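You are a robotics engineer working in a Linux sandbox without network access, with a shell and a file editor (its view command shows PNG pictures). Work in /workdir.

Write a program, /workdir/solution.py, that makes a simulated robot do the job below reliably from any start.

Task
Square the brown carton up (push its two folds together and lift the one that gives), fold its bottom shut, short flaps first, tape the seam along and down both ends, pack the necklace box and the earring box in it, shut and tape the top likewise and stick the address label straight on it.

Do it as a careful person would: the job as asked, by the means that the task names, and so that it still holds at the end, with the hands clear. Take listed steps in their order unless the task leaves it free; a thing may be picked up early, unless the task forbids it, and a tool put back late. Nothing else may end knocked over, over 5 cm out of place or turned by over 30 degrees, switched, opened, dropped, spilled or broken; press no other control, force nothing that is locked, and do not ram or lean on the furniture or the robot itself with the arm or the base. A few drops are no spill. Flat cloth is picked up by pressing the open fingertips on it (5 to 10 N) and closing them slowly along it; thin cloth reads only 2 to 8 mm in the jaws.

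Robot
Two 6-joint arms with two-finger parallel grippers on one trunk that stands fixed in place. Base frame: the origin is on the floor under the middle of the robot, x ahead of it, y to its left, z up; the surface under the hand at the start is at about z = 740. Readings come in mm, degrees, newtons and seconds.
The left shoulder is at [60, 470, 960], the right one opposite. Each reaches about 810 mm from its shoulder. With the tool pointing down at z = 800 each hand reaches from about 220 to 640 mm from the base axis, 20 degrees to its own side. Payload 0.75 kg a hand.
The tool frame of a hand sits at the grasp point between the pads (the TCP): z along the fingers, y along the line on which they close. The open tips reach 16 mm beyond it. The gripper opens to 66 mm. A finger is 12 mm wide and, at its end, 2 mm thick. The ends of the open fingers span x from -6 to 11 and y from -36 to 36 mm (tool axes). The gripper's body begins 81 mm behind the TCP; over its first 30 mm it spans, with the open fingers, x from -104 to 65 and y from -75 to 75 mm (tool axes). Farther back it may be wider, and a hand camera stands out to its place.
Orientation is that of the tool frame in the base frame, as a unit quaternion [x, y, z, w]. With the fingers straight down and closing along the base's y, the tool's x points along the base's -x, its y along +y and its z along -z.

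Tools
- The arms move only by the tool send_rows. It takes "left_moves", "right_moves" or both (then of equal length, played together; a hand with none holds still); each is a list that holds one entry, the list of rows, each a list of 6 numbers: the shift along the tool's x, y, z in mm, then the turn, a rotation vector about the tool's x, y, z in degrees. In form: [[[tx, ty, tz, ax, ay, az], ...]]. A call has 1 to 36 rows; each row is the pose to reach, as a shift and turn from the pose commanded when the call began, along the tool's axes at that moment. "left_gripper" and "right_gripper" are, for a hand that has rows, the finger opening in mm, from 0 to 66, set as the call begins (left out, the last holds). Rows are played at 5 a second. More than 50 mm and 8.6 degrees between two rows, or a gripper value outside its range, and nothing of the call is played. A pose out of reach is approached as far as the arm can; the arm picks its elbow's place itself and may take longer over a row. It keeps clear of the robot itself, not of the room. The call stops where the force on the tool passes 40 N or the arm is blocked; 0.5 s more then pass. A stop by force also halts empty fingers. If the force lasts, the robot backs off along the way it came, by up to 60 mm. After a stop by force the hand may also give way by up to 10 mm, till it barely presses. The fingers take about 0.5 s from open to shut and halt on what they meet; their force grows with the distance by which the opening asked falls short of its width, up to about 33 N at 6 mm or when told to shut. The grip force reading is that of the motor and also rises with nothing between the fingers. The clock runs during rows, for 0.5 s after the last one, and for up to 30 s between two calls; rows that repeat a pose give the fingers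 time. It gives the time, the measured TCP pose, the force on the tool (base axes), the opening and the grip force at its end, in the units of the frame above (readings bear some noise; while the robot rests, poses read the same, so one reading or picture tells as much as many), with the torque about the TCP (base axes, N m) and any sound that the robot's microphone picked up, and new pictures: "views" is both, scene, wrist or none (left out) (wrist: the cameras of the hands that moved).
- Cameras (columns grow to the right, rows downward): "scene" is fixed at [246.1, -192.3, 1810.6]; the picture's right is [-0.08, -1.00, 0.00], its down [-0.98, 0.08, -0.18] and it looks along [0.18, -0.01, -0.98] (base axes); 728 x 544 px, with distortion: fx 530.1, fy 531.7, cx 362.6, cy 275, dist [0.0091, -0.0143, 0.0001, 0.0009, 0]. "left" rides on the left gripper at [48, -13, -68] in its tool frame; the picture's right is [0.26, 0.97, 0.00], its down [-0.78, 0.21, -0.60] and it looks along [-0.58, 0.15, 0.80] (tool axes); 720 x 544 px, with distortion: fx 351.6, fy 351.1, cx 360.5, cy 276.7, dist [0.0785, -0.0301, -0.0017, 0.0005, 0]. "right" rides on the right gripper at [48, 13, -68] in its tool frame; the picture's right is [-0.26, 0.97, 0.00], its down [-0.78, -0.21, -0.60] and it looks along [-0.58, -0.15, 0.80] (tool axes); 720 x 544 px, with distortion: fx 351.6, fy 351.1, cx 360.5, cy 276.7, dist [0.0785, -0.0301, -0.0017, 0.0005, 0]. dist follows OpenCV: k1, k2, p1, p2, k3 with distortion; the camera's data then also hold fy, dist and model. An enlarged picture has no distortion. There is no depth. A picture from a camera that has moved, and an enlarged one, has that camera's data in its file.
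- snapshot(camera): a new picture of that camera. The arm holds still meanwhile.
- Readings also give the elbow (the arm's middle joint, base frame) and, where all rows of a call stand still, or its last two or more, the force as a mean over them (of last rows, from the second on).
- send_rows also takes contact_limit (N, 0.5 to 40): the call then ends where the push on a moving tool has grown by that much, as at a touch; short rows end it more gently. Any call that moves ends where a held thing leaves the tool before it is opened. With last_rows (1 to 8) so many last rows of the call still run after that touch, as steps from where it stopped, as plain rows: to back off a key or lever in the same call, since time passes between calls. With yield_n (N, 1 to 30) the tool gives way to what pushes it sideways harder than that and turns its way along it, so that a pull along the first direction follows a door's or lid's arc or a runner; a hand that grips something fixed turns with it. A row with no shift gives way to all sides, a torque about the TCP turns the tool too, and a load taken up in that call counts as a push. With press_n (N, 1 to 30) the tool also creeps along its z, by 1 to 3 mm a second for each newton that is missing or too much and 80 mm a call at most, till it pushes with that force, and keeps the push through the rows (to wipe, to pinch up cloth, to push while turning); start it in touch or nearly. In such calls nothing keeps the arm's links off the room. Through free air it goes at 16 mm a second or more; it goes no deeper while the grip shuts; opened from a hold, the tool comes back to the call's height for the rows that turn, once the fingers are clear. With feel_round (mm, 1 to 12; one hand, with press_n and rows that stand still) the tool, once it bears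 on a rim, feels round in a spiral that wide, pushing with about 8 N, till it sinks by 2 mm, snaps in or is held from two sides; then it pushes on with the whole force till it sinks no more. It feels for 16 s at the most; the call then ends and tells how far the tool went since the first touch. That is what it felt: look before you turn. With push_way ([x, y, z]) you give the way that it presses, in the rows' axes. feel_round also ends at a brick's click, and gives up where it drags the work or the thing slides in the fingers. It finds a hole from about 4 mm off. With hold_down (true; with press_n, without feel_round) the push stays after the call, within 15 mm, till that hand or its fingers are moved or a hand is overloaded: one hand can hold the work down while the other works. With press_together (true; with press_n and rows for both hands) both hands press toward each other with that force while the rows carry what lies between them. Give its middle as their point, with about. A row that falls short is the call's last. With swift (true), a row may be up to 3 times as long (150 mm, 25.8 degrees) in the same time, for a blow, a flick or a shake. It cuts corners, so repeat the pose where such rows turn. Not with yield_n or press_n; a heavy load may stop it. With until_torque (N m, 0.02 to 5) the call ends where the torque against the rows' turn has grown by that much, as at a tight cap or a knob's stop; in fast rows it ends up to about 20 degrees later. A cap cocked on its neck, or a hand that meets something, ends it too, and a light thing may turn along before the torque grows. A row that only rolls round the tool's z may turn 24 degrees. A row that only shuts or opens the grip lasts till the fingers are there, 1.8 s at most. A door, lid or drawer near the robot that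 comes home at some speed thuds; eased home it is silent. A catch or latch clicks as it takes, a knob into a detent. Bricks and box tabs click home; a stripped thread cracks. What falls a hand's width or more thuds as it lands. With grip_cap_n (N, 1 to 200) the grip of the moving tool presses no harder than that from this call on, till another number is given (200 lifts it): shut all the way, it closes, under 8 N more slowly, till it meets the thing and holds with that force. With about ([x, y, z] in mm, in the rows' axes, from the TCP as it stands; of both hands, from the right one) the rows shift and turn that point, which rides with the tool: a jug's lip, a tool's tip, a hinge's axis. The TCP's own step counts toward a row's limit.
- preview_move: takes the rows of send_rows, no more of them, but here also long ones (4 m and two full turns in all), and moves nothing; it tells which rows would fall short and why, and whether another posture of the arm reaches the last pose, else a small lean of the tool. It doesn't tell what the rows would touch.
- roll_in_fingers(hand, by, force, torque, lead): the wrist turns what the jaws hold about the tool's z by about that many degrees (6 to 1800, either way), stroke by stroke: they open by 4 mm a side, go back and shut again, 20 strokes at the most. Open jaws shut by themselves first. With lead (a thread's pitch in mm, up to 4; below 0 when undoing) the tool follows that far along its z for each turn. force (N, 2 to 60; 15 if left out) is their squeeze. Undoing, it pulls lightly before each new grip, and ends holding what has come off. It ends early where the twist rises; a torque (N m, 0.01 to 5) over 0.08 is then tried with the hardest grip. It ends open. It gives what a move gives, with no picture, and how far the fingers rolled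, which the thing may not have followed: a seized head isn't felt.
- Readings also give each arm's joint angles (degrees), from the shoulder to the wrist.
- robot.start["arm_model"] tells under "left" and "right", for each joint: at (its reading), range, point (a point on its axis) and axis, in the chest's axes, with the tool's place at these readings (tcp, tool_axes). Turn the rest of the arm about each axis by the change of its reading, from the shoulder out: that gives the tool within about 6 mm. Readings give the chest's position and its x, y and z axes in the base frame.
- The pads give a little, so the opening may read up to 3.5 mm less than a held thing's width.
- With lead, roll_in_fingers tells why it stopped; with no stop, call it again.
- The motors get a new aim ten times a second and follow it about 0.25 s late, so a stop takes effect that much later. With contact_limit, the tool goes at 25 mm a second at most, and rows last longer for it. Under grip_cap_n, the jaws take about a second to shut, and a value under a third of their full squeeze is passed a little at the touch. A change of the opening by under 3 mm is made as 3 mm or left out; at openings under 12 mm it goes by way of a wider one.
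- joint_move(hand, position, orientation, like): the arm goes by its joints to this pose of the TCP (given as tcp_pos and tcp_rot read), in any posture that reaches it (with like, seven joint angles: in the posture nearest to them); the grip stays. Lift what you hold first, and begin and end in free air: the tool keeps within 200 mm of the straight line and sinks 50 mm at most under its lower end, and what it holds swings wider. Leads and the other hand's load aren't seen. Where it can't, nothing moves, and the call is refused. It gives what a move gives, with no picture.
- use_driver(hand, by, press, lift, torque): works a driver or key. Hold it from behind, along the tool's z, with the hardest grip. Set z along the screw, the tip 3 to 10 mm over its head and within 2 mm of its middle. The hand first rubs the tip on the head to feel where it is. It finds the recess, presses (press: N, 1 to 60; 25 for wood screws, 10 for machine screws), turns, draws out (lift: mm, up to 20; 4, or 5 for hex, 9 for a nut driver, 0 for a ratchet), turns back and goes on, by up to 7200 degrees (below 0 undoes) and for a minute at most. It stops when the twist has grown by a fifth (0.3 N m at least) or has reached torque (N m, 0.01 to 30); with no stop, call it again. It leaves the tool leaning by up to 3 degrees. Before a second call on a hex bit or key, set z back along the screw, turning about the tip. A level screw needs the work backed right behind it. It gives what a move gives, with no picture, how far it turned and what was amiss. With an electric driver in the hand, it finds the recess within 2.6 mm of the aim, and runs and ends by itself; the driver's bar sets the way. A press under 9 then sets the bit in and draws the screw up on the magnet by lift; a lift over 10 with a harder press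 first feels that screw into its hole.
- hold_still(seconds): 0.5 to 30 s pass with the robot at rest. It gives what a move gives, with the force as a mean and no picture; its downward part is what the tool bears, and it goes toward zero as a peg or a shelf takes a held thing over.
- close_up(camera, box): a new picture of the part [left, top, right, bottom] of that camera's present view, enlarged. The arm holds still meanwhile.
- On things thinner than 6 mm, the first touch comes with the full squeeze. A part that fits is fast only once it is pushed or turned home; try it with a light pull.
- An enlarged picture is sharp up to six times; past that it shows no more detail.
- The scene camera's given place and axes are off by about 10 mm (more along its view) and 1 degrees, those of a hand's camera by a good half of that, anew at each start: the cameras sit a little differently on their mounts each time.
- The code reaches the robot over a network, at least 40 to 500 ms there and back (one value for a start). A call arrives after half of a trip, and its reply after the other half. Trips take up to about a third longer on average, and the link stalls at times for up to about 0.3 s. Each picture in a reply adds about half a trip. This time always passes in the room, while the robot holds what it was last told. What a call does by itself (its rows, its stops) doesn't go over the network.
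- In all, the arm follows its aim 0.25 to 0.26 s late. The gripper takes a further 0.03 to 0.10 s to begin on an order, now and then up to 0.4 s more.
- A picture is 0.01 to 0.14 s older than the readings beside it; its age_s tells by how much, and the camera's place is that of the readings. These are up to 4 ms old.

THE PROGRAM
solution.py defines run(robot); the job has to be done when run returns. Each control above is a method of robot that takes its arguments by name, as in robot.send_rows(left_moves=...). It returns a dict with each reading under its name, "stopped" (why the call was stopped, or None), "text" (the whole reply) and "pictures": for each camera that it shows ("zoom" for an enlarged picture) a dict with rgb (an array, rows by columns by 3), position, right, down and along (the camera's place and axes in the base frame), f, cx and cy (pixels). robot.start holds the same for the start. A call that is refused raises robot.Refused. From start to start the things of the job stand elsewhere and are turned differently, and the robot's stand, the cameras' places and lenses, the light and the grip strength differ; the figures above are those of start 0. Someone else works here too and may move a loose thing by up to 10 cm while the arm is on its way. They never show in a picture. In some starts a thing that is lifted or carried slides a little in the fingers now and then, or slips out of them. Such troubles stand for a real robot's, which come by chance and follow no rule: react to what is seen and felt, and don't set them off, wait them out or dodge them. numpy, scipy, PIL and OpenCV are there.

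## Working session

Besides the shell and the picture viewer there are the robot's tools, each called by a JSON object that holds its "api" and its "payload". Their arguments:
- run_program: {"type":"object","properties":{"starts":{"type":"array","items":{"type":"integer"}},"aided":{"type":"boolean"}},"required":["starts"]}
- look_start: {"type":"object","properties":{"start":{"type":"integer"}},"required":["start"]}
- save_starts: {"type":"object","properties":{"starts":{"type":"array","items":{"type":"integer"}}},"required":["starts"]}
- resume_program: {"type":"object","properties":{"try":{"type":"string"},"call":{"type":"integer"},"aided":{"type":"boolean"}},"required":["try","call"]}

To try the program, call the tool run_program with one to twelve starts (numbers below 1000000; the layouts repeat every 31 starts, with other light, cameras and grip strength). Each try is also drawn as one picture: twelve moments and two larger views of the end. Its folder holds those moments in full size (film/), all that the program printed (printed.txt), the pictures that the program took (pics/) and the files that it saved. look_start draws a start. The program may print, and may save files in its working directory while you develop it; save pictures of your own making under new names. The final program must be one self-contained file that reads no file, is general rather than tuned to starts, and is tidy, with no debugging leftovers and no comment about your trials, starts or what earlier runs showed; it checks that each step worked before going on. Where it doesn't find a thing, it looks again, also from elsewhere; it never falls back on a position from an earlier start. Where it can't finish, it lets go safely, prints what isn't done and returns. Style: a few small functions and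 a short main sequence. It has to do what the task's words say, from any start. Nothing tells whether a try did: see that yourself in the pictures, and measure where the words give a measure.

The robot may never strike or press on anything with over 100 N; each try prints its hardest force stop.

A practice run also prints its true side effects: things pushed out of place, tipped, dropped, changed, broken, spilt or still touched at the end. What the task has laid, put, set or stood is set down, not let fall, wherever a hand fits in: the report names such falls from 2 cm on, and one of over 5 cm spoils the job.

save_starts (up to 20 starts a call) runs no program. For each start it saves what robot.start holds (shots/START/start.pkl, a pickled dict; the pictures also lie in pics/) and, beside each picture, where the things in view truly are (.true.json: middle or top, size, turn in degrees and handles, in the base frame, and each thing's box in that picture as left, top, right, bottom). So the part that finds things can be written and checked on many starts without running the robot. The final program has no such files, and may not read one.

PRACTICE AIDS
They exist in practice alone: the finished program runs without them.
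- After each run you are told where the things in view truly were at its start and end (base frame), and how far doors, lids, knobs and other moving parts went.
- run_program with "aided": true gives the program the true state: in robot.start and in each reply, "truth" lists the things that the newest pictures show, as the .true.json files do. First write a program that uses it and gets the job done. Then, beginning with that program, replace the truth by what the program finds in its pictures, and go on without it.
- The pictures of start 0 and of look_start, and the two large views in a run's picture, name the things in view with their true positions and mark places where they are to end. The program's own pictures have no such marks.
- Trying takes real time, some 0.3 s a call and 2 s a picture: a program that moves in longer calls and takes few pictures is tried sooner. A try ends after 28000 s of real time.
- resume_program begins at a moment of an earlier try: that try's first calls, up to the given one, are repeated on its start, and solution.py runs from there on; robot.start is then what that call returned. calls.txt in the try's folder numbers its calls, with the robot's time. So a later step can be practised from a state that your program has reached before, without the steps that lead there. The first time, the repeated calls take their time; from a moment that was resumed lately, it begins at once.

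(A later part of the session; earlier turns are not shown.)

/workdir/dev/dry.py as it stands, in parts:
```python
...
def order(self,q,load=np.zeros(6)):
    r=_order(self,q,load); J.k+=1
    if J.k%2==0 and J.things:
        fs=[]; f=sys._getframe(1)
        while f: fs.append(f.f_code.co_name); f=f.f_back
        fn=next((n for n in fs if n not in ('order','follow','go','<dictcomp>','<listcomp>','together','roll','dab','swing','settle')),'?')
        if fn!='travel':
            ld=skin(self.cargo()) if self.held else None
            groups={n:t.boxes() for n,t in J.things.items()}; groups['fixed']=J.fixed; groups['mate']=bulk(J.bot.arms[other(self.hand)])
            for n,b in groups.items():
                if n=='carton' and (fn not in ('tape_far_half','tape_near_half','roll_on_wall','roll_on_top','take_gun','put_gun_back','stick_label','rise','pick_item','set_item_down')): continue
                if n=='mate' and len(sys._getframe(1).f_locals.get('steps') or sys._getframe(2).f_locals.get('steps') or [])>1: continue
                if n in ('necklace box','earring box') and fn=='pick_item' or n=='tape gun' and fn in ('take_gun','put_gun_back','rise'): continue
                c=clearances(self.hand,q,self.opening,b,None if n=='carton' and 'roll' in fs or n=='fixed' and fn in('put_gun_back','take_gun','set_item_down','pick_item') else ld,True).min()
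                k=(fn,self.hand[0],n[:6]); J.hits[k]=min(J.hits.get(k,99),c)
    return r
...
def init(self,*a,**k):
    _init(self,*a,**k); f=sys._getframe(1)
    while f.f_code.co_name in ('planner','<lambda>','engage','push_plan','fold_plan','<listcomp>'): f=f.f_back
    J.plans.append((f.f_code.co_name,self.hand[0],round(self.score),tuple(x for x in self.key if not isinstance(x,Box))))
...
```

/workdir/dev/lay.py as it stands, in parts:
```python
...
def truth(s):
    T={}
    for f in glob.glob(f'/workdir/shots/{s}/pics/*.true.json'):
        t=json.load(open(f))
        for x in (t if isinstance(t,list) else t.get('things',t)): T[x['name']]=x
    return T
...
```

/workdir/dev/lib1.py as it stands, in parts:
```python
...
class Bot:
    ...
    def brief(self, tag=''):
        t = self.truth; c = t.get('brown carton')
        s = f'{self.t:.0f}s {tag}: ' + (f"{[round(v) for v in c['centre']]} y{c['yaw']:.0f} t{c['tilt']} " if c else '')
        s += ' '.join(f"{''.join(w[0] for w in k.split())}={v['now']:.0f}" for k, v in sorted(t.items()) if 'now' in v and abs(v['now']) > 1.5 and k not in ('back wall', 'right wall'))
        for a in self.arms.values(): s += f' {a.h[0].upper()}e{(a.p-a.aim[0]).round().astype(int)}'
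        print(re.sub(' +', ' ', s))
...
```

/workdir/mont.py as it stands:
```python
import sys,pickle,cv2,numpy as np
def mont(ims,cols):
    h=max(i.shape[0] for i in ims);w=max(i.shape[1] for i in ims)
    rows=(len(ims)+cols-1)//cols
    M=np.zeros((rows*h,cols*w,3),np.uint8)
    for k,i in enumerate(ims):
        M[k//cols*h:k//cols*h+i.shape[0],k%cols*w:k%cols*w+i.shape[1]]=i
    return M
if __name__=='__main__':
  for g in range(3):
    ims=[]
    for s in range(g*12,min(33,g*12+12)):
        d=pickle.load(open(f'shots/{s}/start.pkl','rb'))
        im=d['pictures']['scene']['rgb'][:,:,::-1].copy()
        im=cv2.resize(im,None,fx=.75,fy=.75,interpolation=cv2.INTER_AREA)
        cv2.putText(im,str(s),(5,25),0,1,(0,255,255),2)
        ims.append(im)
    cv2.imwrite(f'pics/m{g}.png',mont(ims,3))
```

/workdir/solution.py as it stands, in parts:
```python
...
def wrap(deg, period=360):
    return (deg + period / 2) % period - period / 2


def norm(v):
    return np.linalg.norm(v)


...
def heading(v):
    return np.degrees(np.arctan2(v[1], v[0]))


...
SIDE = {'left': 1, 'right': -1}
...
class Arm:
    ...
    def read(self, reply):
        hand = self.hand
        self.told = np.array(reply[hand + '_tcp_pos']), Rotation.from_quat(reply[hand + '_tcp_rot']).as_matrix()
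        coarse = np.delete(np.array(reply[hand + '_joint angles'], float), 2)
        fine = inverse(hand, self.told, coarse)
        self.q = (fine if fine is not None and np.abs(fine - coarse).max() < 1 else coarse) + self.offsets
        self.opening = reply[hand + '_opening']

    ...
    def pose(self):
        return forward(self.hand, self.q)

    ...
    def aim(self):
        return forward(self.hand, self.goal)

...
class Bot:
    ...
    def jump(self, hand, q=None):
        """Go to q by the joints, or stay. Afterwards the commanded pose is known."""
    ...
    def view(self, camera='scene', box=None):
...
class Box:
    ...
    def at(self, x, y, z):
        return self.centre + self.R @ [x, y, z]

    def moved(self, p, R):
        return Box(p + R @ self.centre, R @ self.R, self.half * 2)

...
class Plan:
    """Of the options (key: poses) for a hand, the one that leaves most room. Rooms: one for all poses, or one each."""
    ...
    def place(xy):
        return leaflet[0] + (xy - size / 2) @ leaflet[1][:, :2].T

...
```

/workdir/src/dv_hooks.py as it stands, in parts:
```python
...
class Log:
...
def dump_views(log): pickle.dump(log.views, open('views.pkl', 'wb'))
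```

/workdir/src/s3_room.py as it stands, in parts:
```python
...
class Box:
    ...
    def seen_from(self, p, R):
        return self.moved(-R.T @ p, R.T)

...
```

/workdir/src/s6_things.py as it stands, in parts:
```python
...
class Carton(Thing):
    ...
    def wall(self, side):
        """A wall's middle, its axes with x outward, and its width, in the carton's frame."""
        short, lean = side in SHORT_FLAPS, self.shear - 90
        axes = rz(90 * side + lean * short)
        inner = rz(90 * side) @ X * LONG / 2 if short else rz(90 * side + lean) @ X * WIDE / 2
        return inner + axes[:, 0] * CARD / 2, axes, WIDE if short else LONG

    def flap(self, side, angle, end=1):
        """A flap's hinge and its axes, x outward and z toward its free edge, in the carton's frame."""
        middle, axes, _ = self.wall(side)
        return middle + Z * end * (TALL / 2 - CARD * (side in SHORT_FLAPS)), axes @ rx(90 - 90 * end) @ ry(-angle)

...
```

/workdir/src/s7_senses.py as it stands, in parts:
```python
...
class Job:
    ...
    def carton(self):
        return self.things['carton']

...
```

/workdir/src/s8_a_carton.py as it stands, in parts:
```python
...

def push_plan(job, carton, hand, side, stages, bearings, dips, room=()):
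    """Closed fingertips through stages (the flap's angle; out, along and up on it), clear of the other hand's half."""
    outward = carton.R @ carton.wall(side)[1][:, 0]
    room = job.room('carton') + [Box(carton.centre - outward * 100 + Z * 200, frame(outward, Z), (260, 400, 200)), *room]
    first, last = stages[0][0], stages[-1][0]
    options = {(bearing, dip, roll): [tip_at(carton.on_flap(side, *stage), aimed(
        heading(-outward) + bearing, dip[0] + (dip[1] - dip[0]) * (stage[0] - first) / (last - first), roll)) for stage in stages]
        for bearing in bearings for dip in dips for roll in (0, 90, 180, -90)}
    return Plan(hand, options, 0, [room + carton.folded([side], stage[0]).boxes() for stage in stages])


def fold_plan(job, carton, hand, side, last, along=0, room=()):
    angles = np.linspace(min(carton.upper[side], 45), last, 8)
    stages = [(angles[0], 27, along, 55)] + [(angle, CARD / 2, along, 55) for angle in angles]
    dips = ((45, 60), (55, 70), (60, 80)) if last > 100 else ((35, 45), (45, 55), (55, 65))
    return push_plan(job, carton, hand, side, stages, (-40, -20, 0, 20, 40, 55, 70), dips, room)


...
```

```bash
cd /workdir; mkdir -p out; (OMP_NUM_THREADS=1 nohup python3 dev/dry.py > out/dry1.txt 2>&1 &); cat dev/vw.py dev/p5.py src/dv_survey.py; ls; ls runs | tail -3; ls runs/087_start5 | head -30; cat show
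```

```text
import sys,glob,pickle,cv2
sys.path.insert(0,'/workdir')
from mont import mont
import re,json
for f in sorted(glob.glob('/workdir/src/s[0-9]_*.py')): exec(compile(open(f).read(),f,'exec'))
np.set_printoptions(precision=1, suppress=True, linewidth=200)
def load_views(run):
    d=glob.glob(f'/workdir/runs/{run}')[0]; L=pickle.load(open(d+'/views.pkl','rb'))
    fs=sorted(glob.glob(d+'/pics/*.png'),key=lambda f:int(f.split('/')[-1].split('_')[0]))
    fs=[f for f in fs if not f.split('/')[-1].startswith('000')][-len(L):] if len(L) else []
    out=[]
    for f,s in zip(fs,L):
        v=View.__new__(View); vars(v).update(s); v.file=f; v.rgb=np.ascontiguousarray(cv2.imread(f)[...,::-1]); out.append(v)
        j=json.load(open(f[:-4]+'.json')) if not hasattr(v,'lens') else None
        if j is None: v.K=np.array([[v.focal[0],0,v.middle[0]],[0,v.focal[1],v.middle[1]],Z])
        else: v.lens=np.array(j.get('dist',np.zeros(5)),float)
        v.rgb=cv2.undistort(v.rgb,v.K,v.lens)
        assert f.endswith(('zoom' if v.zoom else v.camera)+'.png'),(f,v.camera)
    return out
def draw(v,lines=(),dots=None,sc=1,gain=1,text=None,col=(255,255,0)):
    im=cv2.convertScaleAbs(cv2.resize(v.rgb[...,::-1],None,fx=sc,fy=sc,interpolation=cv2.INTER_AREA if sc<1 else cv2.INTER_CUBIC),alpha=gain)
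    for L in lines:
        uv=(v.pixels(np.array(L,float))+.5)*sc-.5
        if np.abs(uv).max()<5e3: cv2.polylines(im,[np.round(uv*8).astype(np.int32)],False,col,1,cv2.LINE_AA,3)
    if dots is not None:
        for u in np.round((v.pixels(dots)+.5)*sc-.5).astype(int): cv2.circle(im,tuple(int(x) for x in u),1,col,-1)
    if text is not None: cv2.putText(im,str(text),(4,16),0,.55,(0,255,255),2)
    return im
def save(ims,cols): cv2.imwrite('/workdir/pics/a.png',mont(ims,cols))
def all_truth(views):
    T={}
    for v in views: T.update(v.truth)
    return T
def over(v,thing,sc=1,crop=True,gain=1,pad=15):
    pts,kinds,w=thing.sketch().marks(v,thing.place); P=pts[kinds<DIRECTIONS]
    im=cv2.convertScaleAbs(cv2.resize(v.rgb[...,::-1],None,fx=sc,fy=sc,interpolation=cv2.INTER_AREA if sc<1 else cv2.INTER_CUBIC),alpha=gain)
    uv=np.round((v.pixels(P)+.5)*sc-.5).astype(int); ok=(uv>=0).all(1)&(uv<im.shape[1::-1]).all(1)
    for u in uv[ok]: cv2.rectangle(im,(int(u[0]),int(u[1])),(int(u[0])+1,int(u[1])+1),(255,255,0),-1)
    if crop and ok.any(): lo=np.maximum(uv[ok].min(0)-pad,0); hi=uv[ok].max(0)+pad; im=im[lo[1]:hi[1],lo[0]:hi[0]]
    return im
def tile(ims,width=1500):
    rows=[[]]
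    for im in ims:
        if sum(i.shape[1]+4 for i in rows[-1])+im.shape[1]>width and rows[-1]: rows.append([])
        rows[-1].append(im)
    out=np.zeros((sum(max(i.shape[0] for i in r)+4 for r in rows),max(sum(i.shape[1]+4 for i in r) for r in rows),3),np.uint8); y=0
    for r in rows:
        x=0
        for i in r: out[y:y+i.shape[0],x:x+i.shape[1]]=i; x+=i.shape[1]+4
        y+=max(i.shape[0] for i in r)+4
    cv2.imwrite('/workdir/pics/a.png',out)
exec(open('/workdir/dev/vw.py').read())
import time
def tplace(T,n):
    t=T[n]; p=np.r_[t['centre'][:2],t['yaw']]
    if n=='brown carton': p[:2]+=rz(p[2])[:2,0]*75
    elif n!='red tape gun': p[2]+=90
    return p
TH={'brown carton':(Carton().resting().placed((470,-200,-90)),(170,200),180,360),'necklace box':(Item('n',(120,50,30),'teal').placed((430,130,0)),(170,240),90,180),
 'earring box':(Item('e',(70,50,34),'pink').placed((430,130,0)),(170,240),90,180),'address label':(Feeder().placed((560,140,0)),(150,220),60,360),'red tape gun':(Gun().placed((490,-480,0)),(150,160),45,360)}
if __name__=='__main__':
  for s in (1,5,9,11,15,21,22,27):
    V=load_views(f'087_start{s}'); T=all_truth(V); V=[v for v in V if v.tag=='survey']
    E=[Evidence(v) for v in V]; print(s)
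    for n,(g,reach,turn,period) in TH.items():
        t0=time.time(); k={'brown carton':[0,4,6],'red tape gun':[0,4]}.get(n,[0,5])
        a=fit([E[i] for i in k],g,reach,turn); t1=time.time(); z={'brown carton':1,'red tape gun':3}.get(n,2)
        b=fit([E[z]]+[E[i] for i in k[1:]],a,110,35); row=f'   {n[:8]}'
        for x,ev in ((a,[E[i] for i in k]),(b,[E[z]]+[E[i] for i in k[1:]])):
            d=x.place-tplace(T,n) if n in T else x.place; d[2]=wrap(d[2],period); row+=' | %s q%.2f s%.2f'%(d,*judge(ev,x.sketch(),x.place))
        print(row,getattr(b,'shear',''),'%.1fs %.1fs'%(t1-t0,time.time()-t1))
def run(robot):
    log = Log(robot); bot = Bot(log); t0 = time.process_time()
    try:
        for hand in SIDE: bot.jump(hand)
        global fit_errors
        fe = fit_errors
        def fit_errors(first, matches, middle):
            r = fe(first, matches, middle)
            if matches[-1][0].camera == 'scene' or len(matches) > 5: print([(v.camera[0], len(a)) for v, a, b in matches], round(r[2], 2))
            return r
        log.tag = 'cal'; leaflet = calibrate(bot)
        pickle.dump(({h: dict(vars(a)) for h, a in bot.arms.items()}, bot.scene_error, leaflet), open('cal.pkl', 'wb'))
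        print('call', log.n, 'leaflet', leaflet[0], heading(leaflet[1][:, 2]), 'cpu', round(time.process_time()-t0))
        log.tag = 'survey'; v = bot.view()
        for lo, hi in (((240, -440, 740), (700, 110, 760)), ((250, -100, 740), (700, 400, 820)), ((250, -680, 740), (760, -330, 800))):
            bot.view('scene', v.box_round(span(lo, hi).skin()))
        for hand, place, target in (('right', (330, -250, 1130), (460, -170, 740)), ('left', (330, 170, 1130), (460, 110, 740)), ('left', (330, -20, 1130), (460, -130, 740))):
            plan = Plan(hand, {r: [eye_pose(hand, place, target, r, 14)] for r in range(-180, 180, 30)}, 66, [PLATFORM])
            bot.swing({hand: plan.joints[0]}); bot.view(hand); bot.swing({hand: PARKED[hand]})
    finally: dump_views(log)
__pycache__
dev
mk
mks
mont.py
out
pics
runs
shots
show
solution.py
src
start0
summ.py
087_start27
087_start5
087_start9
cal.pkl
calls.txt
film
film.png
pics
printed.txt
solution.py
views.pkl
#!/usr/bin/env python3
import sys,glob,cv2
sys.path.insert(0,'/workdir')
from mont import mont
run=glob.glob('/workdir/runs/'+sys.argv[1]+'*')[0]; sel=sys.argv[2] if len(sys.argv)>2 else ':'; cols=int(sys.argv[3]) if len(sys.argv)>3 else 2; sc=float(sys.argv[4]) if len(sys.argv)>4 else 1
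fs=sorted(glob.glob(run+'/pics/*.png'))
fs=eval('fs[%s]'%sel) if ':' in sel else [fs[int(i)] for i in sel.split(',')]
ims=[]
for f in fs:
    im=cv2.resize(cv2.imread(f),None,fx=sc,fy=sc,interpolation=cv2.INTER_AREA); cv2.putText(im,f.split('/')[-1][:-4],(4,16),0,.55,(0,255,255),2); ims.append(im)
cv2.imwrite('/workdir/pics/a.png',mont(ims,cols)); print(len(fs),'pictures')
```

```bash
cd /workdir; grep -n -A14 "def dev_save\|def dev_load\|def dev_sync" dev/lib1.py | head -60; tail -5 runs/086_start7/calls.txt | cut -c1-200; python3 - <<'E'
import pickle,json
L=pickle.load(open('/workdir/runs/087_start5/views.pkl','rb'))
T={}
for v in L: T.update(v['truth'])
for k,t in T.items(): print(k,t)
E
grep -n -B1 -A14 "def truth_carton\|def seen_carton\|def carton_now" dev/k*.py | head -60
```

```text
144:def dev_save(b, name, **extra):
145-    st = {h: {k: v for k, v in vars(a).items()} for h, a in b.arms.items()}
146-    pickle.dump((st, {k: v for k, v in vars(b).items() if k not in ('robot', 'arms', 'L', 'R', 'r')}, extra), open(f'state_{name}.pkl', 'wb'))
147-    print('SAVED', name, 'after call', len(b.robot.calls), 't', b.t)
148:def dev_load(robot, path):
149-    b = Bot(robot); st, rest, extra = pickle.load(open('/workdir/runs/'+path, 'rb'))
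150-    for h, a in b.arms.items(): vars(a).update(st[h])
151-    vars(b).update(rest)
152-    return b
153-def lean(toward, deg, y):
154-    """tool whose fingers point down and, by deg, along the level direction toward"""
155-    return tool(unit(toward)*np.sin(np.radians(deg))-np.array([0,0,np.cos(np.radians(deg))]), y)
156-def tip(p, R):
157-    return np.asarray(p, float)-R@[2.5, 0, 16], R
158-X, Y, Z = np.eye(3)
159-DEVLOG = []
160:def dev_sync(robot, path):
161-    b = dev_load(robot, path); b.took(robot.start)
162-    if 'left_tcp_pos' not in robot.start: b.took(robot.hold_still(seconds=.5))
163-    for h, a in b.arms.items(): b.jump(h, a.p, a.R)
164-    return b
544 1184.1 s close_up
545 1190.4 s send_rows
546 1190.6 s snapshot
547 1191.0 s snapshot
548 1191.3 s close_up
brown carton {'name': 'brown carton', 'centre': [398.0, -178.0, 742.0], 'size': [210.0, 101.0, 4.0], 'yaw': -6.0, 'tilt': 0, 'foot_top_z': [740.0, 743.0]}
necklace box {'name': 'necklace box', 'centre': [366.0, 75.0, 755.0], 'size': [50.0, 120.0, 30.0], 'yaw': -66.0, 'tilt': 0, 'foot_top_z': [740.0, 770.0]}
inside {'name': 'brown carton inside', 'top': [394.0, -222.0, 818.0], 'size': [198.0, 138.0], 'yaw': -6.0}
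earring box {'name': 'earring box', 'centre': [459.0, 254.0, 757.0], 'size': [50.0, 70.0, 34.0], 'yaw': 141.0, 'tilt': 0, 'foot_top_z': [740.0, 774.0]}
address label {'name': 'address label', 'centre': [482.0, 121.0, 815.0], 'size': [60.0, 90.0, 0.0], 'yaw': -94.0, 'tilt': 0, 'foot_top_z': [814.0, 816.0]}
left bottom flap {'name': 'brown carton left bottom flap', 'centre': [360.0, -259.0, 748.0], 'handles': [[380.0, -291.0, 749.0]], 'moves': 'turns', 'axis': [0.99, -0.1, 0.03], 'pivot': [364.0, -221.0, 748.0], 'now': 0.0, 'shut_open': [90.0, 0.0]}
left wall {'name': 'brown carton left wall', 'centre': [368.0, -175.0, 748.0], 'moves': 'turns', 'axis': [-0.1, -0.99, 0.0], 'pivot': [443.0, -182.0, 749.0], 'now': 2.0, 'shut_open': [90.0, 0.0]}
front bottom flap {'name': 'brown carton front bottom flap', 'centre': [389.0, -266.0, 742.0], 'handles': [[352.0, -292.0, 742.0]], 'moves': 'turns', 'axis': [-0.99, 0.1, 0.0], 'pivot': [393.0, -228.0, 742.0], 'now': 0.0, 'shut_open': [90.0, 0.0]}
left top flap {'name': 'brown carton left top flap', 'centre': [377.0, -90.0, 748.0], 'handles': [[380.0, -61.0, 748.0]], 'moves': 'turns', 'axis': [-0.99, 0.1, -0.03], 'pivot': [373.0, -128.0, 748.0], 'now': 0.0, 'shut_open': [90.0, 0.0]}
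back bottom flap {'name': 'brown carton back bottom flap', 'centre': [538.0, -282.0, 751.0], 'handles': [[569.0, -315.0, 751.0]], 'moves': 'turns', 'axis': [0.99, -0.1, 0.0], 'pivot': [542.0, -244.0, 751.0], 'now': 0.0, 'shut_open': [90.0, 0.0]}
front top flap {'name': 'brown carton front top flap', 'centre': [408.0, -89.0, 742.0], 'handles': [[411.0, -60.0, 742.0]], 'moves': 'turns', 'axis': [0.99, -0.1, 0.0], 'pivot': [404.0, -127.0, 742.0], 'now': 0.0, 'shut_open': [90.0, 0.0]}
back wall {'name': 'brown carton back wall', 'centre': [547.0, -193.0, 751.0], 'moves': 'turns', 'axis': [-0.1, -0.99, 0.0], 'pivot': [652.0, -204.0, 749.0], 'now': 178.0, 'shut_open': [90.0, 0.0]}
duster {'name': 'duster', 'centre': [386.0, 452.0, 760.0], 'corners': [[342.0, 494.0, 763.0], [335.0, 380.0, 746.0], [440.0, 390.0, 741.0], [442.0, 562.0, 741.0]], 'top_z': 809.0, 'own_corners': [[372.0, 471.0, 741.0], [335.0, 380.0, 746.0], [440.0, 390.0, 741.0], [442.0, 562.0, 741.0]], 'lies_open': 0.18}
silver dip jar {'name': 'silver dip jar', 'centre': [435.0, 600.0, 770.0], 'size': [45.0, 45.0, 60.0], 'yaw': -90.0, 'tilt': 0, 'foot_top_z': [740.0, 800.0]}
back top flap {'name': 'brown carton back top flap', 'centre': [557.0, -105.0, 751.0], 'handles': [[560.0, -75.0, 751.0]], 'moves': 'turns', 'axis': [-0.99, 0.1, 0.0], 'pivot': [553.0, -143.0, 751.0], 'now': 0.0, 'shut_open': [90.0, 0.0]}
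red tape gun {'name': 'red tape gun', 'centre': [543.0, -518.0, 769.0], 'size': [307.0, 125.0, 58.0], 'yaw': 5.0, 'tilt': 0, 'foot_top_z': [740.0, 798.0], 'handles': [[451.0, -543.0, 769.0]]}
polish bottle {'name': 'polish bottle', 'centre': [445.0, 690.0, 781.0], 'size': [30.0, 30.0, 82.0], 'yaw': -90.0, 'tilt': 0, 'foot_top_z': [740.0, 822.0]}
label feeder {'name': 'label feeder', 'centre': [520.0, 118.0, 777.0], 'size': [120.0, 118.0, 75.0], 'yaw': -94.0, 'tilt': 0, 'foot_top_z': [740.0, 815.0]}
carton leaflet {'name': 'carton leaflet', 'centre': [784.0, -94.0, 873.0], 'size': [420.0, 193.0, 265.0], 'yaw': -93.0, 'tilt': 0, 'foot_top_z': [740.0, 1005.0]}
```

```bash
cd /workdir; cat dev/p7.py dev/p8.py | head -70; tail -30 runs/086_start7/printed.txt | cut -c1-220
```

```text
exec(open('/workdir/dev/vw.py').read())
print(WATCH,[forward(h,q)[0] for h,q in WATCH.items()])
ims=[]
def start_views(s):
    d=pickle.load(open(f'/workdir/shots/{s}/start.pkl','rb')); arms={h:Arm(h) for h in SIDE}; out=[]
    for a in arms.values(): a.read(d)
    for cam in ('scene','left','right'):
        v=View(d['pictures'][cam],cam,None); v.arms={h:(a.q,a.opening) for h,a in arms.items()}; out.append(v)
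    return out
if __name__=='__main__':
  for s in range(31):
    V=start_views(s); f,l=table_edges(V[:1]); print(s,f,l,end=' | ')
    v=V[0]; g=np.array([[(x,y,TABLE) for y in range(600,-700,-5)] for x in range(900,150,-5)],float); im=v.sample(g)[...,::-1].copy()
    cv2.polylines(im,[np.array([[(600-l)//5,0],[(600-l)//5,(900-f)//5],[260,(900-f)//5]])],0,(255,255,0)); cv2.putText(im,str(s),(3,14),0,.5,(0,255,255),2); ims.append(im)
  save(ims,6)
exec(open('/workdir/dev/p7.py').read().split("if __name__")[0])
sys.path.insert(0,'/workdir/dev')
from lay import truth
for s in (1,5,9,11,15,21,22,27):
    V=[v for v in load_views(f'087_start{s}') if v.tag=='survey']; print(s,table_edges([V[0]]),table_edges([V[0],V[4],V[5]]),end=' | ')
print()
L={}
for s in range(31):
    V=start_views(s); T=truth(s); f,l=table_edges(V[:1]); E=[Evidence(V[0])]
    g=fit(E,Gun().placed((490,-480,0)),150,40)
    lf=Box((0,0,873),leaflet_axes(),(420,301,1)); sk=Sketch([],box_lines(lf),[(np.array([lf.at(x,y,0) for x in (-200,200) for y in range(-140,141,20)]+[lf.at(x,143,0) for x in range(-200,201,20)]),'white',.3)],8)
    p=locate(E,sk,np.array([770,-170,0]),(110,150),20,6)
    P=lambda n:np.r_[T[n]['centre'][:2],T[n]['yaw']]
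    c=P('brown carton'); c[:2]+=rz(c[2])[:2,0]*75
    L[s]=dict(front=f,left=l,gun=g.place,leaflet=p,carton=c,necklace=P('necklace box')+[0,0,90],earring=P('earring box')+[0,0,90],feeder=P('address label')+[0,0,90])
    print(s,f,l,g.place.round(),'%.2f'%score(E,g),p.round(),'%.2f'%judge(E,sk,p)[0],T.get('red tape gun',{}).get('centre',''),T.get('carton leaflet',{}).get('centre',''))
pickle.dump(L,open('/workdir/dev/layouts.pkl','wb'))
   choose left [-30  90] score 19 [ -0.  37. 129. -67. -71. -69.] [  4.  27. 129. -66. -66. -60.]
at ([501.0, 226.0, 815.0], -122.0, 0, [814.0, 816.0]) in tool [12.  8. 49.] 29.9 e [ 2. -0.  1.]
grip ([501.0, 226.0, 819.0], -122.0, 0, [815.0, 823.0]) in tool [12. 11. 48.] 0.2 e [ 2. -1.  1.]
peel ([501.0, 226.0, 826.0], -122.0, 14, [815.0, 837.0]) in tool [12.  3. 49.] 0.2 e [ 3. -1.  1.]
up ([494.0, 237.0, 867.0], -122.0, 22, [851.0, 884.0]) in tool [11. -1. 48.] 0.2 e [ 2.  0. -1.]
  EXTRA None close_up {'5.45 times; it has an f, cx and cy of its own': ''}
SAVED label after call 20 t 1123.2
   choose left 0 score 1 [ 36.  40.  81. -89. -46. -12.] [ 36.  48.  81. -82. -46. -22.]
to [488.7 -58.4 848. ] -54.0
down ([486.0, -53.0, 868.0], -145.0, 31, [846.0, 891.0]) in tool [13. -2. 49.] 0.2 e [0. 0. 0.]
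down ([488.0, -56.0, 857.0], -145.0, 15, [844.0, 869.0]) in tool [13.  8. 48.] 0.2 e [ 0.  0. -0.]
down ([489.0, -56.0, 852.0], -144.0, 1, [844.0, 859.0]) in tool [12. 13. 47.] 0.2 e [ 0.  0. -0.]
  EXTRA None close_up {'5.44 times; it has an f, cx and cy of its own': ''}
SAVED laid after call 31 t 1136.2
   choose right [40 80 90] score 17 [41. 45. 52. -0. 73. 91.] [48. 50. 50. -1. 71. 98.]
held ([488.0, -56.0, 851.0], -144.0, 0, [844.0, 857.0]) in tool [12. 14. 46.] 0.2 e [-1.  0. -3.]
open ([488.0, -56.0, 850.0], -144.0, 0, [844.0, 855.0]) in tool [12. 11. 47.] 8.5 e [-0. -0. -1.]
back ([487.0, -55.0, 845.0], -144.0, 0, [844.0, 846.0]) in tool [10. 14. 71.] 10.3 e [ 1. -0. -0.]
away ([487.0, -55.0, 845.0], -144.0, 0, [844.0, 846.0]) in tool [ 17.  -7. 127.] 10.3 e [ 1.  0. -0.]
  EXTRA None close_up {'5.44 times; it has an f, cx and cy of its own': ''}
done ([487.0, -55.0, 845.0], -144.0, 0, [844.0, 845.0]) in tool [ -65. -589.  250.] 10.3 e [-2. -0. -1.]
  EXTRA None close_up {'5.44 times; it has an f, cx and cy of its own': ''}
end ([487.0, -55.0, 845.0], -144.0, 0, [844.0, 845.0]) in tool [ -65. -589.  250.] 10.3 e [-2. -0. -1.]
  EXTRA None close_up {'5.44 times; it has an f, cx and cy of its own': ''}
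```

```bash
cd /workdir; cat > src/dv_run.py <<'E'
# ---- DEV RUNNER
import sys
def freeze(o):
    if isinstance(o, (Box, Arm, View)): return {'__c': type(o).__name__, 'v': {k: freeze(v) for k, v in vars(o).items() if k != 'rgb'}}
    if isinstance(o, dict): return {k: freeze(v) for k, v in o.items()}
    if isinstance(o, list): return [freeze(v) for v in o]
    return copy.deepcopy(o)
def thaw(o):
    if isinstance(o, dict) and '__c' in o:
        c = globals()[o['__c']]; n = c.__new__(c); vars(n).update(thaw(o['v'])); return n
    if isinstance(o, dict): return {k: thaw(v) for k, v in o.items()}
    if isinstance(o, list): return [thaw(v) for v in o]
    return o
CPS = {}
def checkpoint(job, name):
    log = job.bot.robot
    CPS[log.n] = (log.step, name, freeze({k: v for k, v in vars(job).items() if k != 'bot'}), freeze({k: v for k, v in vars(job.bot).items() if k not in ('robot', 'left', 'right')}))
def restore(job, run, call):
    cps = pickle.load(open(f'/workdir/runs/{run}/cps.pkl', 'rb')); step, name, j, b = cps[max(k for k in cps if k <= call)]
    vars(job).update(thaw(j)); vars(job.bot).update(thaw(b)); job.bot.left, job.bot.right = job.bot.arms.values()
    log = job.bot.robot; log.n = call
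    r = log.start if 'left_tcp_pos' in log.start else log.hold_still(seconds=.5)
    for a in job.bot.arms.values(): a.read(r)
    if call not in cps:
        for h in SIDE: job.bot.jump(h)
    return step
TNAME = {'label feeder': 'address label', 'tape gun': 'red tape gun', 'carton': 'brown carton'}
def versus(thing, T):
    t = T.get(TNAME.get(thing.name, thing.name))
    if thing.name != 'carton':
        if t is None: return 'no truth'
        d = thing.place-np.r_[t['centre'][:2], t['yaw']+90*(thing.name != 'tape gun')]; d[2] = wrap(d[2], 180)
        return f'err {d}' + (f" tilt {t['tilt']}" if t['tilt'] else '')
    walls = [thing.at(*thing.wall(s)[0]) for s in range(4)]
    ds = [min((walls[s]-T[n]['centre'] for s in ss), key=norm) for n, ss in (('brown carton', (1, 3)), ('back wall', (1, 3)), ('left wall', (0, 2)), ('right wall', (0, 2))) if n in T]
    up = ['-']*4
    for n, f in T.items():
        if n.endswith('flap'):
            s, e = min(((s, e) for s in range(4) for e in (1, -1)), key=lambda k: norm(thing.at(*thing.flap(k[0], 0, k[1])[0])-f['pivot']))
            if e == 1: up[s] = round(f['now'])
    return (f"err {np.mean(ds, 0) if ds else ''} yaw {wrap(thing.yaw-t['yaw'], 180) if t else 99:.1f} tilt {t and t['tilt']} shear {thing.shear}/{T.get('left wall', {}).get('now')}"
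            f" flaps {[a if a is None else round(a) for a in thing.upper]}/{up}").replace("'", '')
def callers(skip=2):
    f = sys._getframe(skip); out = []
    while f and f.f_code.co_name != 'run':
        if f.f_code.co_name not in ('<lambda>', 'planner', '<listcomp>', 'wrapped', 'until', 'attempt'): out.append(f.f_code.co_name)
        f = f.f_back
    return out
LOG = []
def note(log, *words): LOG.append(f'{log.n} {log.t:.0f}s '+' '.join(str(w) for w in words))
_judge, _measure, _plan, _best_fit = judge, Job.measure, Plan.__init__, best_fit
FITS = []
def judge(evidences, sketch, place):
    global JUDGED; JUDGED = _judge(evidences, sketch, place); return JUDGED
def best_fit(evidences, guesses, reach, turn):
    r = _best_fit(evidences, guesses, reach, turn); FITS.append(([e.view.index for e in evidences], freeze(list(guesses)), freeze(r), reach, turn, callers())); return r
def _logged_measure(self, *guesses):
    log = self.bot.robot; first = len(log.views)
    try: return _measure(self, *guesses)
    finally:
        T = {}
        for v in log.views[first:]: T.update(v['truth'])
        th = thaw(FITS[-1][2])
        note(log, f'  F{len(FITS)-1}', '<'.join(callers()[:2]), th.name[:6], th.place.round(), 'q%.2f s%.1f' % JUDGED, ''.join(v['camera'][0] for v in log.views[first:]), versus(th, T))
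Job.measure = _logged_measure
def _logged_plan(self, *a, **k):
    _plan(self, *a, **k)
    note(THE_LOG, '    plan', next(c for c in callers() if c not in ('engage', 'push_plan', 'fold_plan')), self.hand[0], round(self.score), tuple(round(x) for x in self.key if not isinstance(x, Box)))
Plan.__init__ = _logged_plan
def wrapped(name):
    f = globals()[name]
    def wrapped(job, *a, **k):
        checkpoint(job, name); note(job.bot.robot, name.upper(), *[x for x in a if isinstance(x, (int, str))]); return f(job, *a, **k)
    wrapped.__name__ = name; globals()[name] = wrapped
for _n in 'drag_flat square_up stand_up carry slide_shut turn_over fold_short_flaps crimp spread_long_flaps shut_long_flaps take_gun pick_item set_item_down'.split(): wrapped(_n)
_roll = roll
def roll(job, *s, **k):
    r = _roll(job, *s, **k)
    if len(s[-1]) > 3 and any(len(x) > 4 for x in s): note(job.bot.robot, '    roll', s[-1][:2], 'rips', r, 'e', job.carton.R.T@(job.bot.right.pose[0]-job.bot.right.aim[0]))
    return r
_seat = see_gun_seat
def see_gun_seat(job):
    log = job.bot.robot; arm = job.bot.right
    try: _seat(job)
    finally:
        t = log.truth.get('red tape gun'); g = arm.held.moved(*arm.pose); d = arm.held.seen_from(GUN_HELD.centre, GUN_HELD.R)
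        note(log, '  seat', d.centre, 'turn %.1f' % heading(d.R[[0, 2], 0]), 'q%.2f s%.1f' % JUDGED, t and f"err in gun {g.R.T@(g.centre-t['centre'])} truth {t['yaw']} {t['tilt']} {t['foot_top_z']}")
        FITS.append(([len(log.views)-k for k in (3, 2, 1)], freeze([GUN_HELD.moved(*arm.pose)]), freeze(g), 0, 0, ['seat']))
def run(robot):
    global THE_LOG
    log = THE_LOG = Log(robot); job = Job(log); first = restore(job, *RESUME) if RESUME else 0; t0 = time.time()
    try:
        for log.step in range(first, LAST):
            what, step = STEPS[log.step]; log.tag = what; checkpoint(job, what); note(log, '==', log.step, what)
            (attempt if RECOVER else lambda job, step: step(job))(job, step)
        checkpoint(job, 'end'); print('ALL STEPS RAN')
    except Exception as e:
        print('FAILED', log.step, what, repr(e), [f'{f.name}:{f.lineno}' for f in traceback.extract_tb(e.__traceback__) if f.name not in ('wrapped', '<lambda>')][1:])
        for cam in ('scene', 'left', 'right'): job.bot.view(cam)
    finally:
        print('calls', log.n, 'robot s', round(log.t), 'real s', round(time.time()-t0), 'cpu', round(time.process_time()))
        dump_views(log); pickle.dump(CPS, open('cps.pkl', 'wb')); pickle.dump(FITS, open('fits.pkl', 'wb')); open('log.txt', 'w').write('\n'.join(LOG)+'\n')
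E
cat > mkr <<'E'
#!/bin/sh
# ./mkr [RUN CALL] ; env LAST, RECOVER
cd /workdir; R=None; [ -n "$1" ] && R="('$1', $2)"
(cat src/s[0-9]_*.py src/dv_hooks.py src/dv_run.py; echo "RESUME = $R; LAST = ${LAST:-len(STEPS)}; RECOVER = ${RECOVER:-0}"; [ -n "$EXTRA" ] && cat src/dv_$EXTRA.py) > solution.py; python3 -m py_compile solution.py
E
chmod +x mkr; ./mkr; cat out/dry1.txt | cut -c1-330
```

```text
0 sq [ 470. -180.  -90.] w [415. -50. -50.] t [410. -60. -86.] staged 2 37s FAIL tape the far half of the bottom: the right hand does not reach [ 401. -516.  889.] ['tape_far_half', 'take_gun', 'go', 'follow']
     low {'square_up.r': -1, 'move_by_flap.r': -3, 'fold_short_flaps.l': -1, 'fold_short_flaps.r': -4, 'crimp.r': -1} hits {'set_item_down.l.fixed': 3, 'rise.l.carton': 0, 'rise.l.fixed': -2, 'rise.r.carton': -2}
```

{"api": "run_program", "payload": {"starts": [7,5], "aided": true}}

```text
start 7: the program ran to its end; ended at 386 s after 125 calls; force stops 1, the hardest at 40 N; side effects: carton right is still touched; carton back is still touched; picture: runs/088_start7/film.png
truly, at the start (base frame, mm): brown carton middle [415.0, -60.0, 742.0], turned -89.0 degrees; necklace box middle [366.0, 119.0, 755.0], turned -120.0 degrees; brown carton inside top [371.0, -61.0, 818.0], turned -89.0 degrees; earring box middle [341.0, 282.0, 757.0], turned -69.0 degrees; address label middle [501.0, 226.0, 815.0], turned -122.0 degrees; label feeder middle [533.0, 206.0, 777.0], turned -122.0 degrees; brown carton left bottom flap middle [330.0, -32.0, 748.0], turned to 0.0 degrees (shut 90.0, open 0.0); brown carton front bottom flap middle [327.0, -62.0, 742.0], turned to 0.0 degrees (shut 90.0, open 0.0); brown carton left wall middle [415.0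, -30.0, 748.0], turned to 2.0 degrees (shut 90.0, open 0.0); brown carton back bottom flap middle [330.0, -212.0, 751.0], turned to 0.0 degrees (shut 90.0, open 0.0); brown carton back wall middle [419.0, -210.0, 751.0], turned to 178.0 degrees (shut 90.0, open 0.0); brown carton left top flap middle [500.0, -28.0, 748.0], turned to 0.0 degrees (shut 90.0, open 0.0); brown carton front top flap middle [504.0, -58.0, 742.0], turned to 0.0 degrees (shut 90.0, open 0.0); brown carton back top flap middle [508.0, -208.0, 751.0], turned to 0.0 degrees (shut 90.0, open 0.0); duster middle [336.0, 502.0, 760.0], its own corners [[322.0, 521.0, 741.0], [285.0, 430.0, 746.0], [390.0, 440.0, 741.0], [392.0, 612.0, 741.0]], 18% lying open
truly, at the end (base frame, mm): brown carton middle [469.0, -47.0, 743.0], turned -80.0 degrees; necklace box middle [621.0, 299.0, 755.0], turned -135.0 degrees; brown carton inside top [425.0, -56.0, 819.0], turned -80.0 degrees; earring box middle [341.0, 282.0, 757.0], turned -69.0 degrees; address label middle [501.0, 226.0, 815.0], turned -122.0 degrees; brown carton left bottom flap middle [356.0, 94.0, 797.0], turned to 0.4 degrees (shut 90.0, open 0.0); brown carton left wall middle [440.0, 109.0, 797.0], turned to 135.0 degrees (shut 90.0, open 0.0); brown carton back wall middle [449.0, 57.0, 853.0], turned to 45.0 degrees (shut 90.0, open 0.0); brown carton back bottom flap middle [362.0, 41.0, 852.0], turned to 0.0 degrees (shut 90.0, open 0.0); brown carton right wall middle [478.0, -99.0, 799.0], turned to 135.0 degrees (shut 90.0, open 0.0); brown carton right bottom flap middle [395.0, -115.0, 798.0], turned to -0.0 degrees (shut 90.0, open 0.0); brown carton back top flap middle [536.0, 73.0, 861.0], turned to -9.5 degrees (shut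 90.0, open 0.0); brown carton front bottom flap middle [382.0, -63.0, 743.0], turned to 1.3 degrees (shut 90.0, open 0.0); brown carton left top flap middle [523.0, 118.0, 805.0], turned to 14.9 degrees (shut 90.0, open 0.0); brown carton right top flap middle [562.0, -84.0, 800.0], turned to -0.0 degrees (shut 90.0, open 0.0); label feeder middle [533.0, 206.0, 777.0], turned -122.0 degrees
truly, parts that move: brown carton left bottom flap turns from 90 (shut) to 0 (open) degrees: 0 at the start, 0 to 0.4 on the way, 0.4 at the end; brown carton front bottom flap turns from 90 (shut) to 0 (open) degrees: 0 at the start, 0 to 1.3 on the way, 1.3 at the end; brown carton left wall turns from 90 (shut) to 0 (open) degrees: 2 at the start, 2 to 135 on the way, 135 at the end; brown carton back bottom flap turns from 90 (shut) to 0 (open) degrees: 0 at the start, 0 to 0 on the way, 0 at the end; brown carton back wall turns from 90 (shut) to 0 (open) degrees: 178 at the start, 45 to 178 on the way, 45 at the end; brown carton left top flap turns from 90 (shut) to 0 (open) degrees: 0 at the start, 0 to 15.5 on the way, 14.9 at the end; brown carton front top flap turns from 90 (shut) to 0 (open) degrees: 0 at the start, 0 to 0.4 on the way, 0.4 at the end; brown carton back top flap turns from 90 (shut) to 0 (open) degrees: 0 at the start, -10 to 0 on the way, -9.5 at the end
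  STOP 383s call 120 stopped in row 20 (right hand): the force on the tool passed its limit at 40 N (the readin
FAILED 2 square the carton Trouble('stopped in row 20 (right hand): the force on the tool passed its limit at 40 N (the readings are from after the stop)') ['square_carton:1892', 'until:1872', 'square_up:1458', 'go:309', 'follow:306', 'play:286']
calls 125 robot s 385 real s 814 cpu 175

start 5: the program ran to its end; ended at 545 s after 171 calls; force stops 0; side effects: none; picture: runs/088_start5/film.png
truly, at the start (base frame, mm): brown carton middle [398.0, -178.0, 742.0], turned -6.0 degrees; necklace box middle [366.0, 75.0, 755.0], turned -66.0 degrees; brown carton inside top [394.0, -222.0, 818.0], turned -6.0 degrees; earring box middle [459.0, 254.0, 757.0], turned 141.0 degrees; address label middle [482.0, 121.0, 815.0], turned -94.0 degrees; brown carton left wall middle [368.0, -175.0, 748.0], turned to 2.0 degrees (shut 90.0, open 0.0); brown carton left bottom flap middle [360.0, -259.0, 748.0], turned to 0.0 degrees (shut 90.0, open 0.0); brown carton left top flap middle [377.0, -90.0, 748.0], turned to 0.0 degrees (shut 90.0, open 0.0); brown carton front bottom flap middle [389.0, -266.0, 742.0], turned to 0.0 degrees (shut 90.0, open 0.0); brown carton front top flap middle [408.0, -89.0, 742.0], turned to 0.0 degrees (shut 90.0, open 0.0); label feeder middle [520.0, 118.0, 777.0], turned -94.0 degrees; brown carton back wall middle [547.0, -193.0, 751.0], turned to 178.0 degrees (shut 90.0, open 0.0); brown carton back bottom flap middle [538.0, -282.0, 751.0], turned to 0.0 degrees (shut 90.0, open 0.0); brown carton back top flap middle [557.0, -105.0, 751.0], turned to 0.0 degrees (shut 90.0, open 0.0); duster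 middle [386.0, 452.0, 760.0], its own corners [[372.0, 471.0, 741.0], [335.0, 380.0, 746.0], [440.0, 390.0, 741.0], [442.0, 562.0, 741.0]], 18% lying open
truly, at the end (base frame, mm): brown carton middle [358.0, -131.0, 866.0], turned -51.0 degrees; necklace box middle [332.0, 250.0, 755.0], turned 179.0 degrees; brown carton inside top [417.0, -82.0, 911.0], turned -51.0 degrees; earring box middle [459.0, 254.0, 757.0], turned 141.0 degrees; address label middle [482.0, 121.0, 815.0], turned -94.0 degrees; brown carton front bottom flap middle [358.0, -131.0, 955.0], turned to 0.4 degrees (shut 90.0, open 0.0); brown carton right bottom flap middle [486.0, -166.0, 951.0], turned to 0.0 degrees (shut 90.0, open 0.0); brown carton left bottom flap middle [350.0, -1.0, 951.0], turned to 0.0 degrees (shut 90.0, open 0.0); brown carton right wall middle [486.0, -166.0, 866.0], turned to 89.0 degrees (shut 90.0, open 0.0); brown carton left wall middle [350.0, -1.0, 866.0], turned to 89.0 degrees (shut 90.0, open 0.0); duster middle [386.0, 452.0, 760.0], its own corners [[372.0, 471.0, 741.0], [335.0, 380.0, 746.0], [440.0, 390.0, 741.0], [442.0, 562.0, 741.0]], 18% lying open; brown carton front top flap middle [358.0, -131.0, 778.0], turned to -0.3 degrees (shut 90.0, open 0.0); brown carton back bottom flap middle [478.0, -35.0, 955.0], turned to -0.1 degrees (shut 90.0, open 0.0); brown carton right top flap middle [486.0, -166.0, 782.0], turned to 0.0 degrees (shut 90.0, open 0.0); brown carton back wall middle [478.0, -35.0, 866.0], turned to 91.0 degrees (shut 90.0, open 0.0); brown carton left top flap middle [350.0, -1.0, 782.0], turned to 0.0 degrees (shut 90.0, open 0.0)
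truly, parts that move: brown carton left wall turns from 90 (shut) to 0 (open) degrees: 2 at the start, 2 to 135 on the way, 89 at the end; brown carton left bottom flap turns from 90 (shut) to 0 (open) degrees: 0 at the start, 0 to 0 on the way, 0 at the end; brown carton left top flap turns from 90 (shut) to 0 (open) degrees: 0 at the start, 0 to 0 on the way, 0 at the end; brown carton front bottom flap turns from 90 (shut) to 0 (open) degrees: 0 at the start, -2.2 to 0.5 on the way, 0.4 at the end; brown carton front top flap turns from 90 (shut) to 0 (open) degrees: 0 at the start, -0.3 to 0.3 on the way, -0.3 at the end; brown carton back wall turns from 90 (shut) to 0 (open) degrees: 178 at the start, 45 to 178 on the way, 91 at the end; brown carton back bottom flap turns from 90 (shut) to 0 (open) degrees: 0 at the start, -1.7 to 0.8 on the way, -0.1 at the end; brown carton back top flap turns from 90 (shut) to 0 (open) degrees: 0 at the start, 0 to 0.9 on the way, 0.9 at the end
FAILED 3 fold the bottom TypeError("type tuple doesn't define __round__ method") ['fold_flaps:1902', 'until:1872', 'fold_short_flaps:1593', 'engage:1208', 'fold_plan:1589', 'push_plan:1582', '_logged_plan:2027', '<genexpr>:2027']
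calls 171 robot s 533 real s 1185 cpu 234
```

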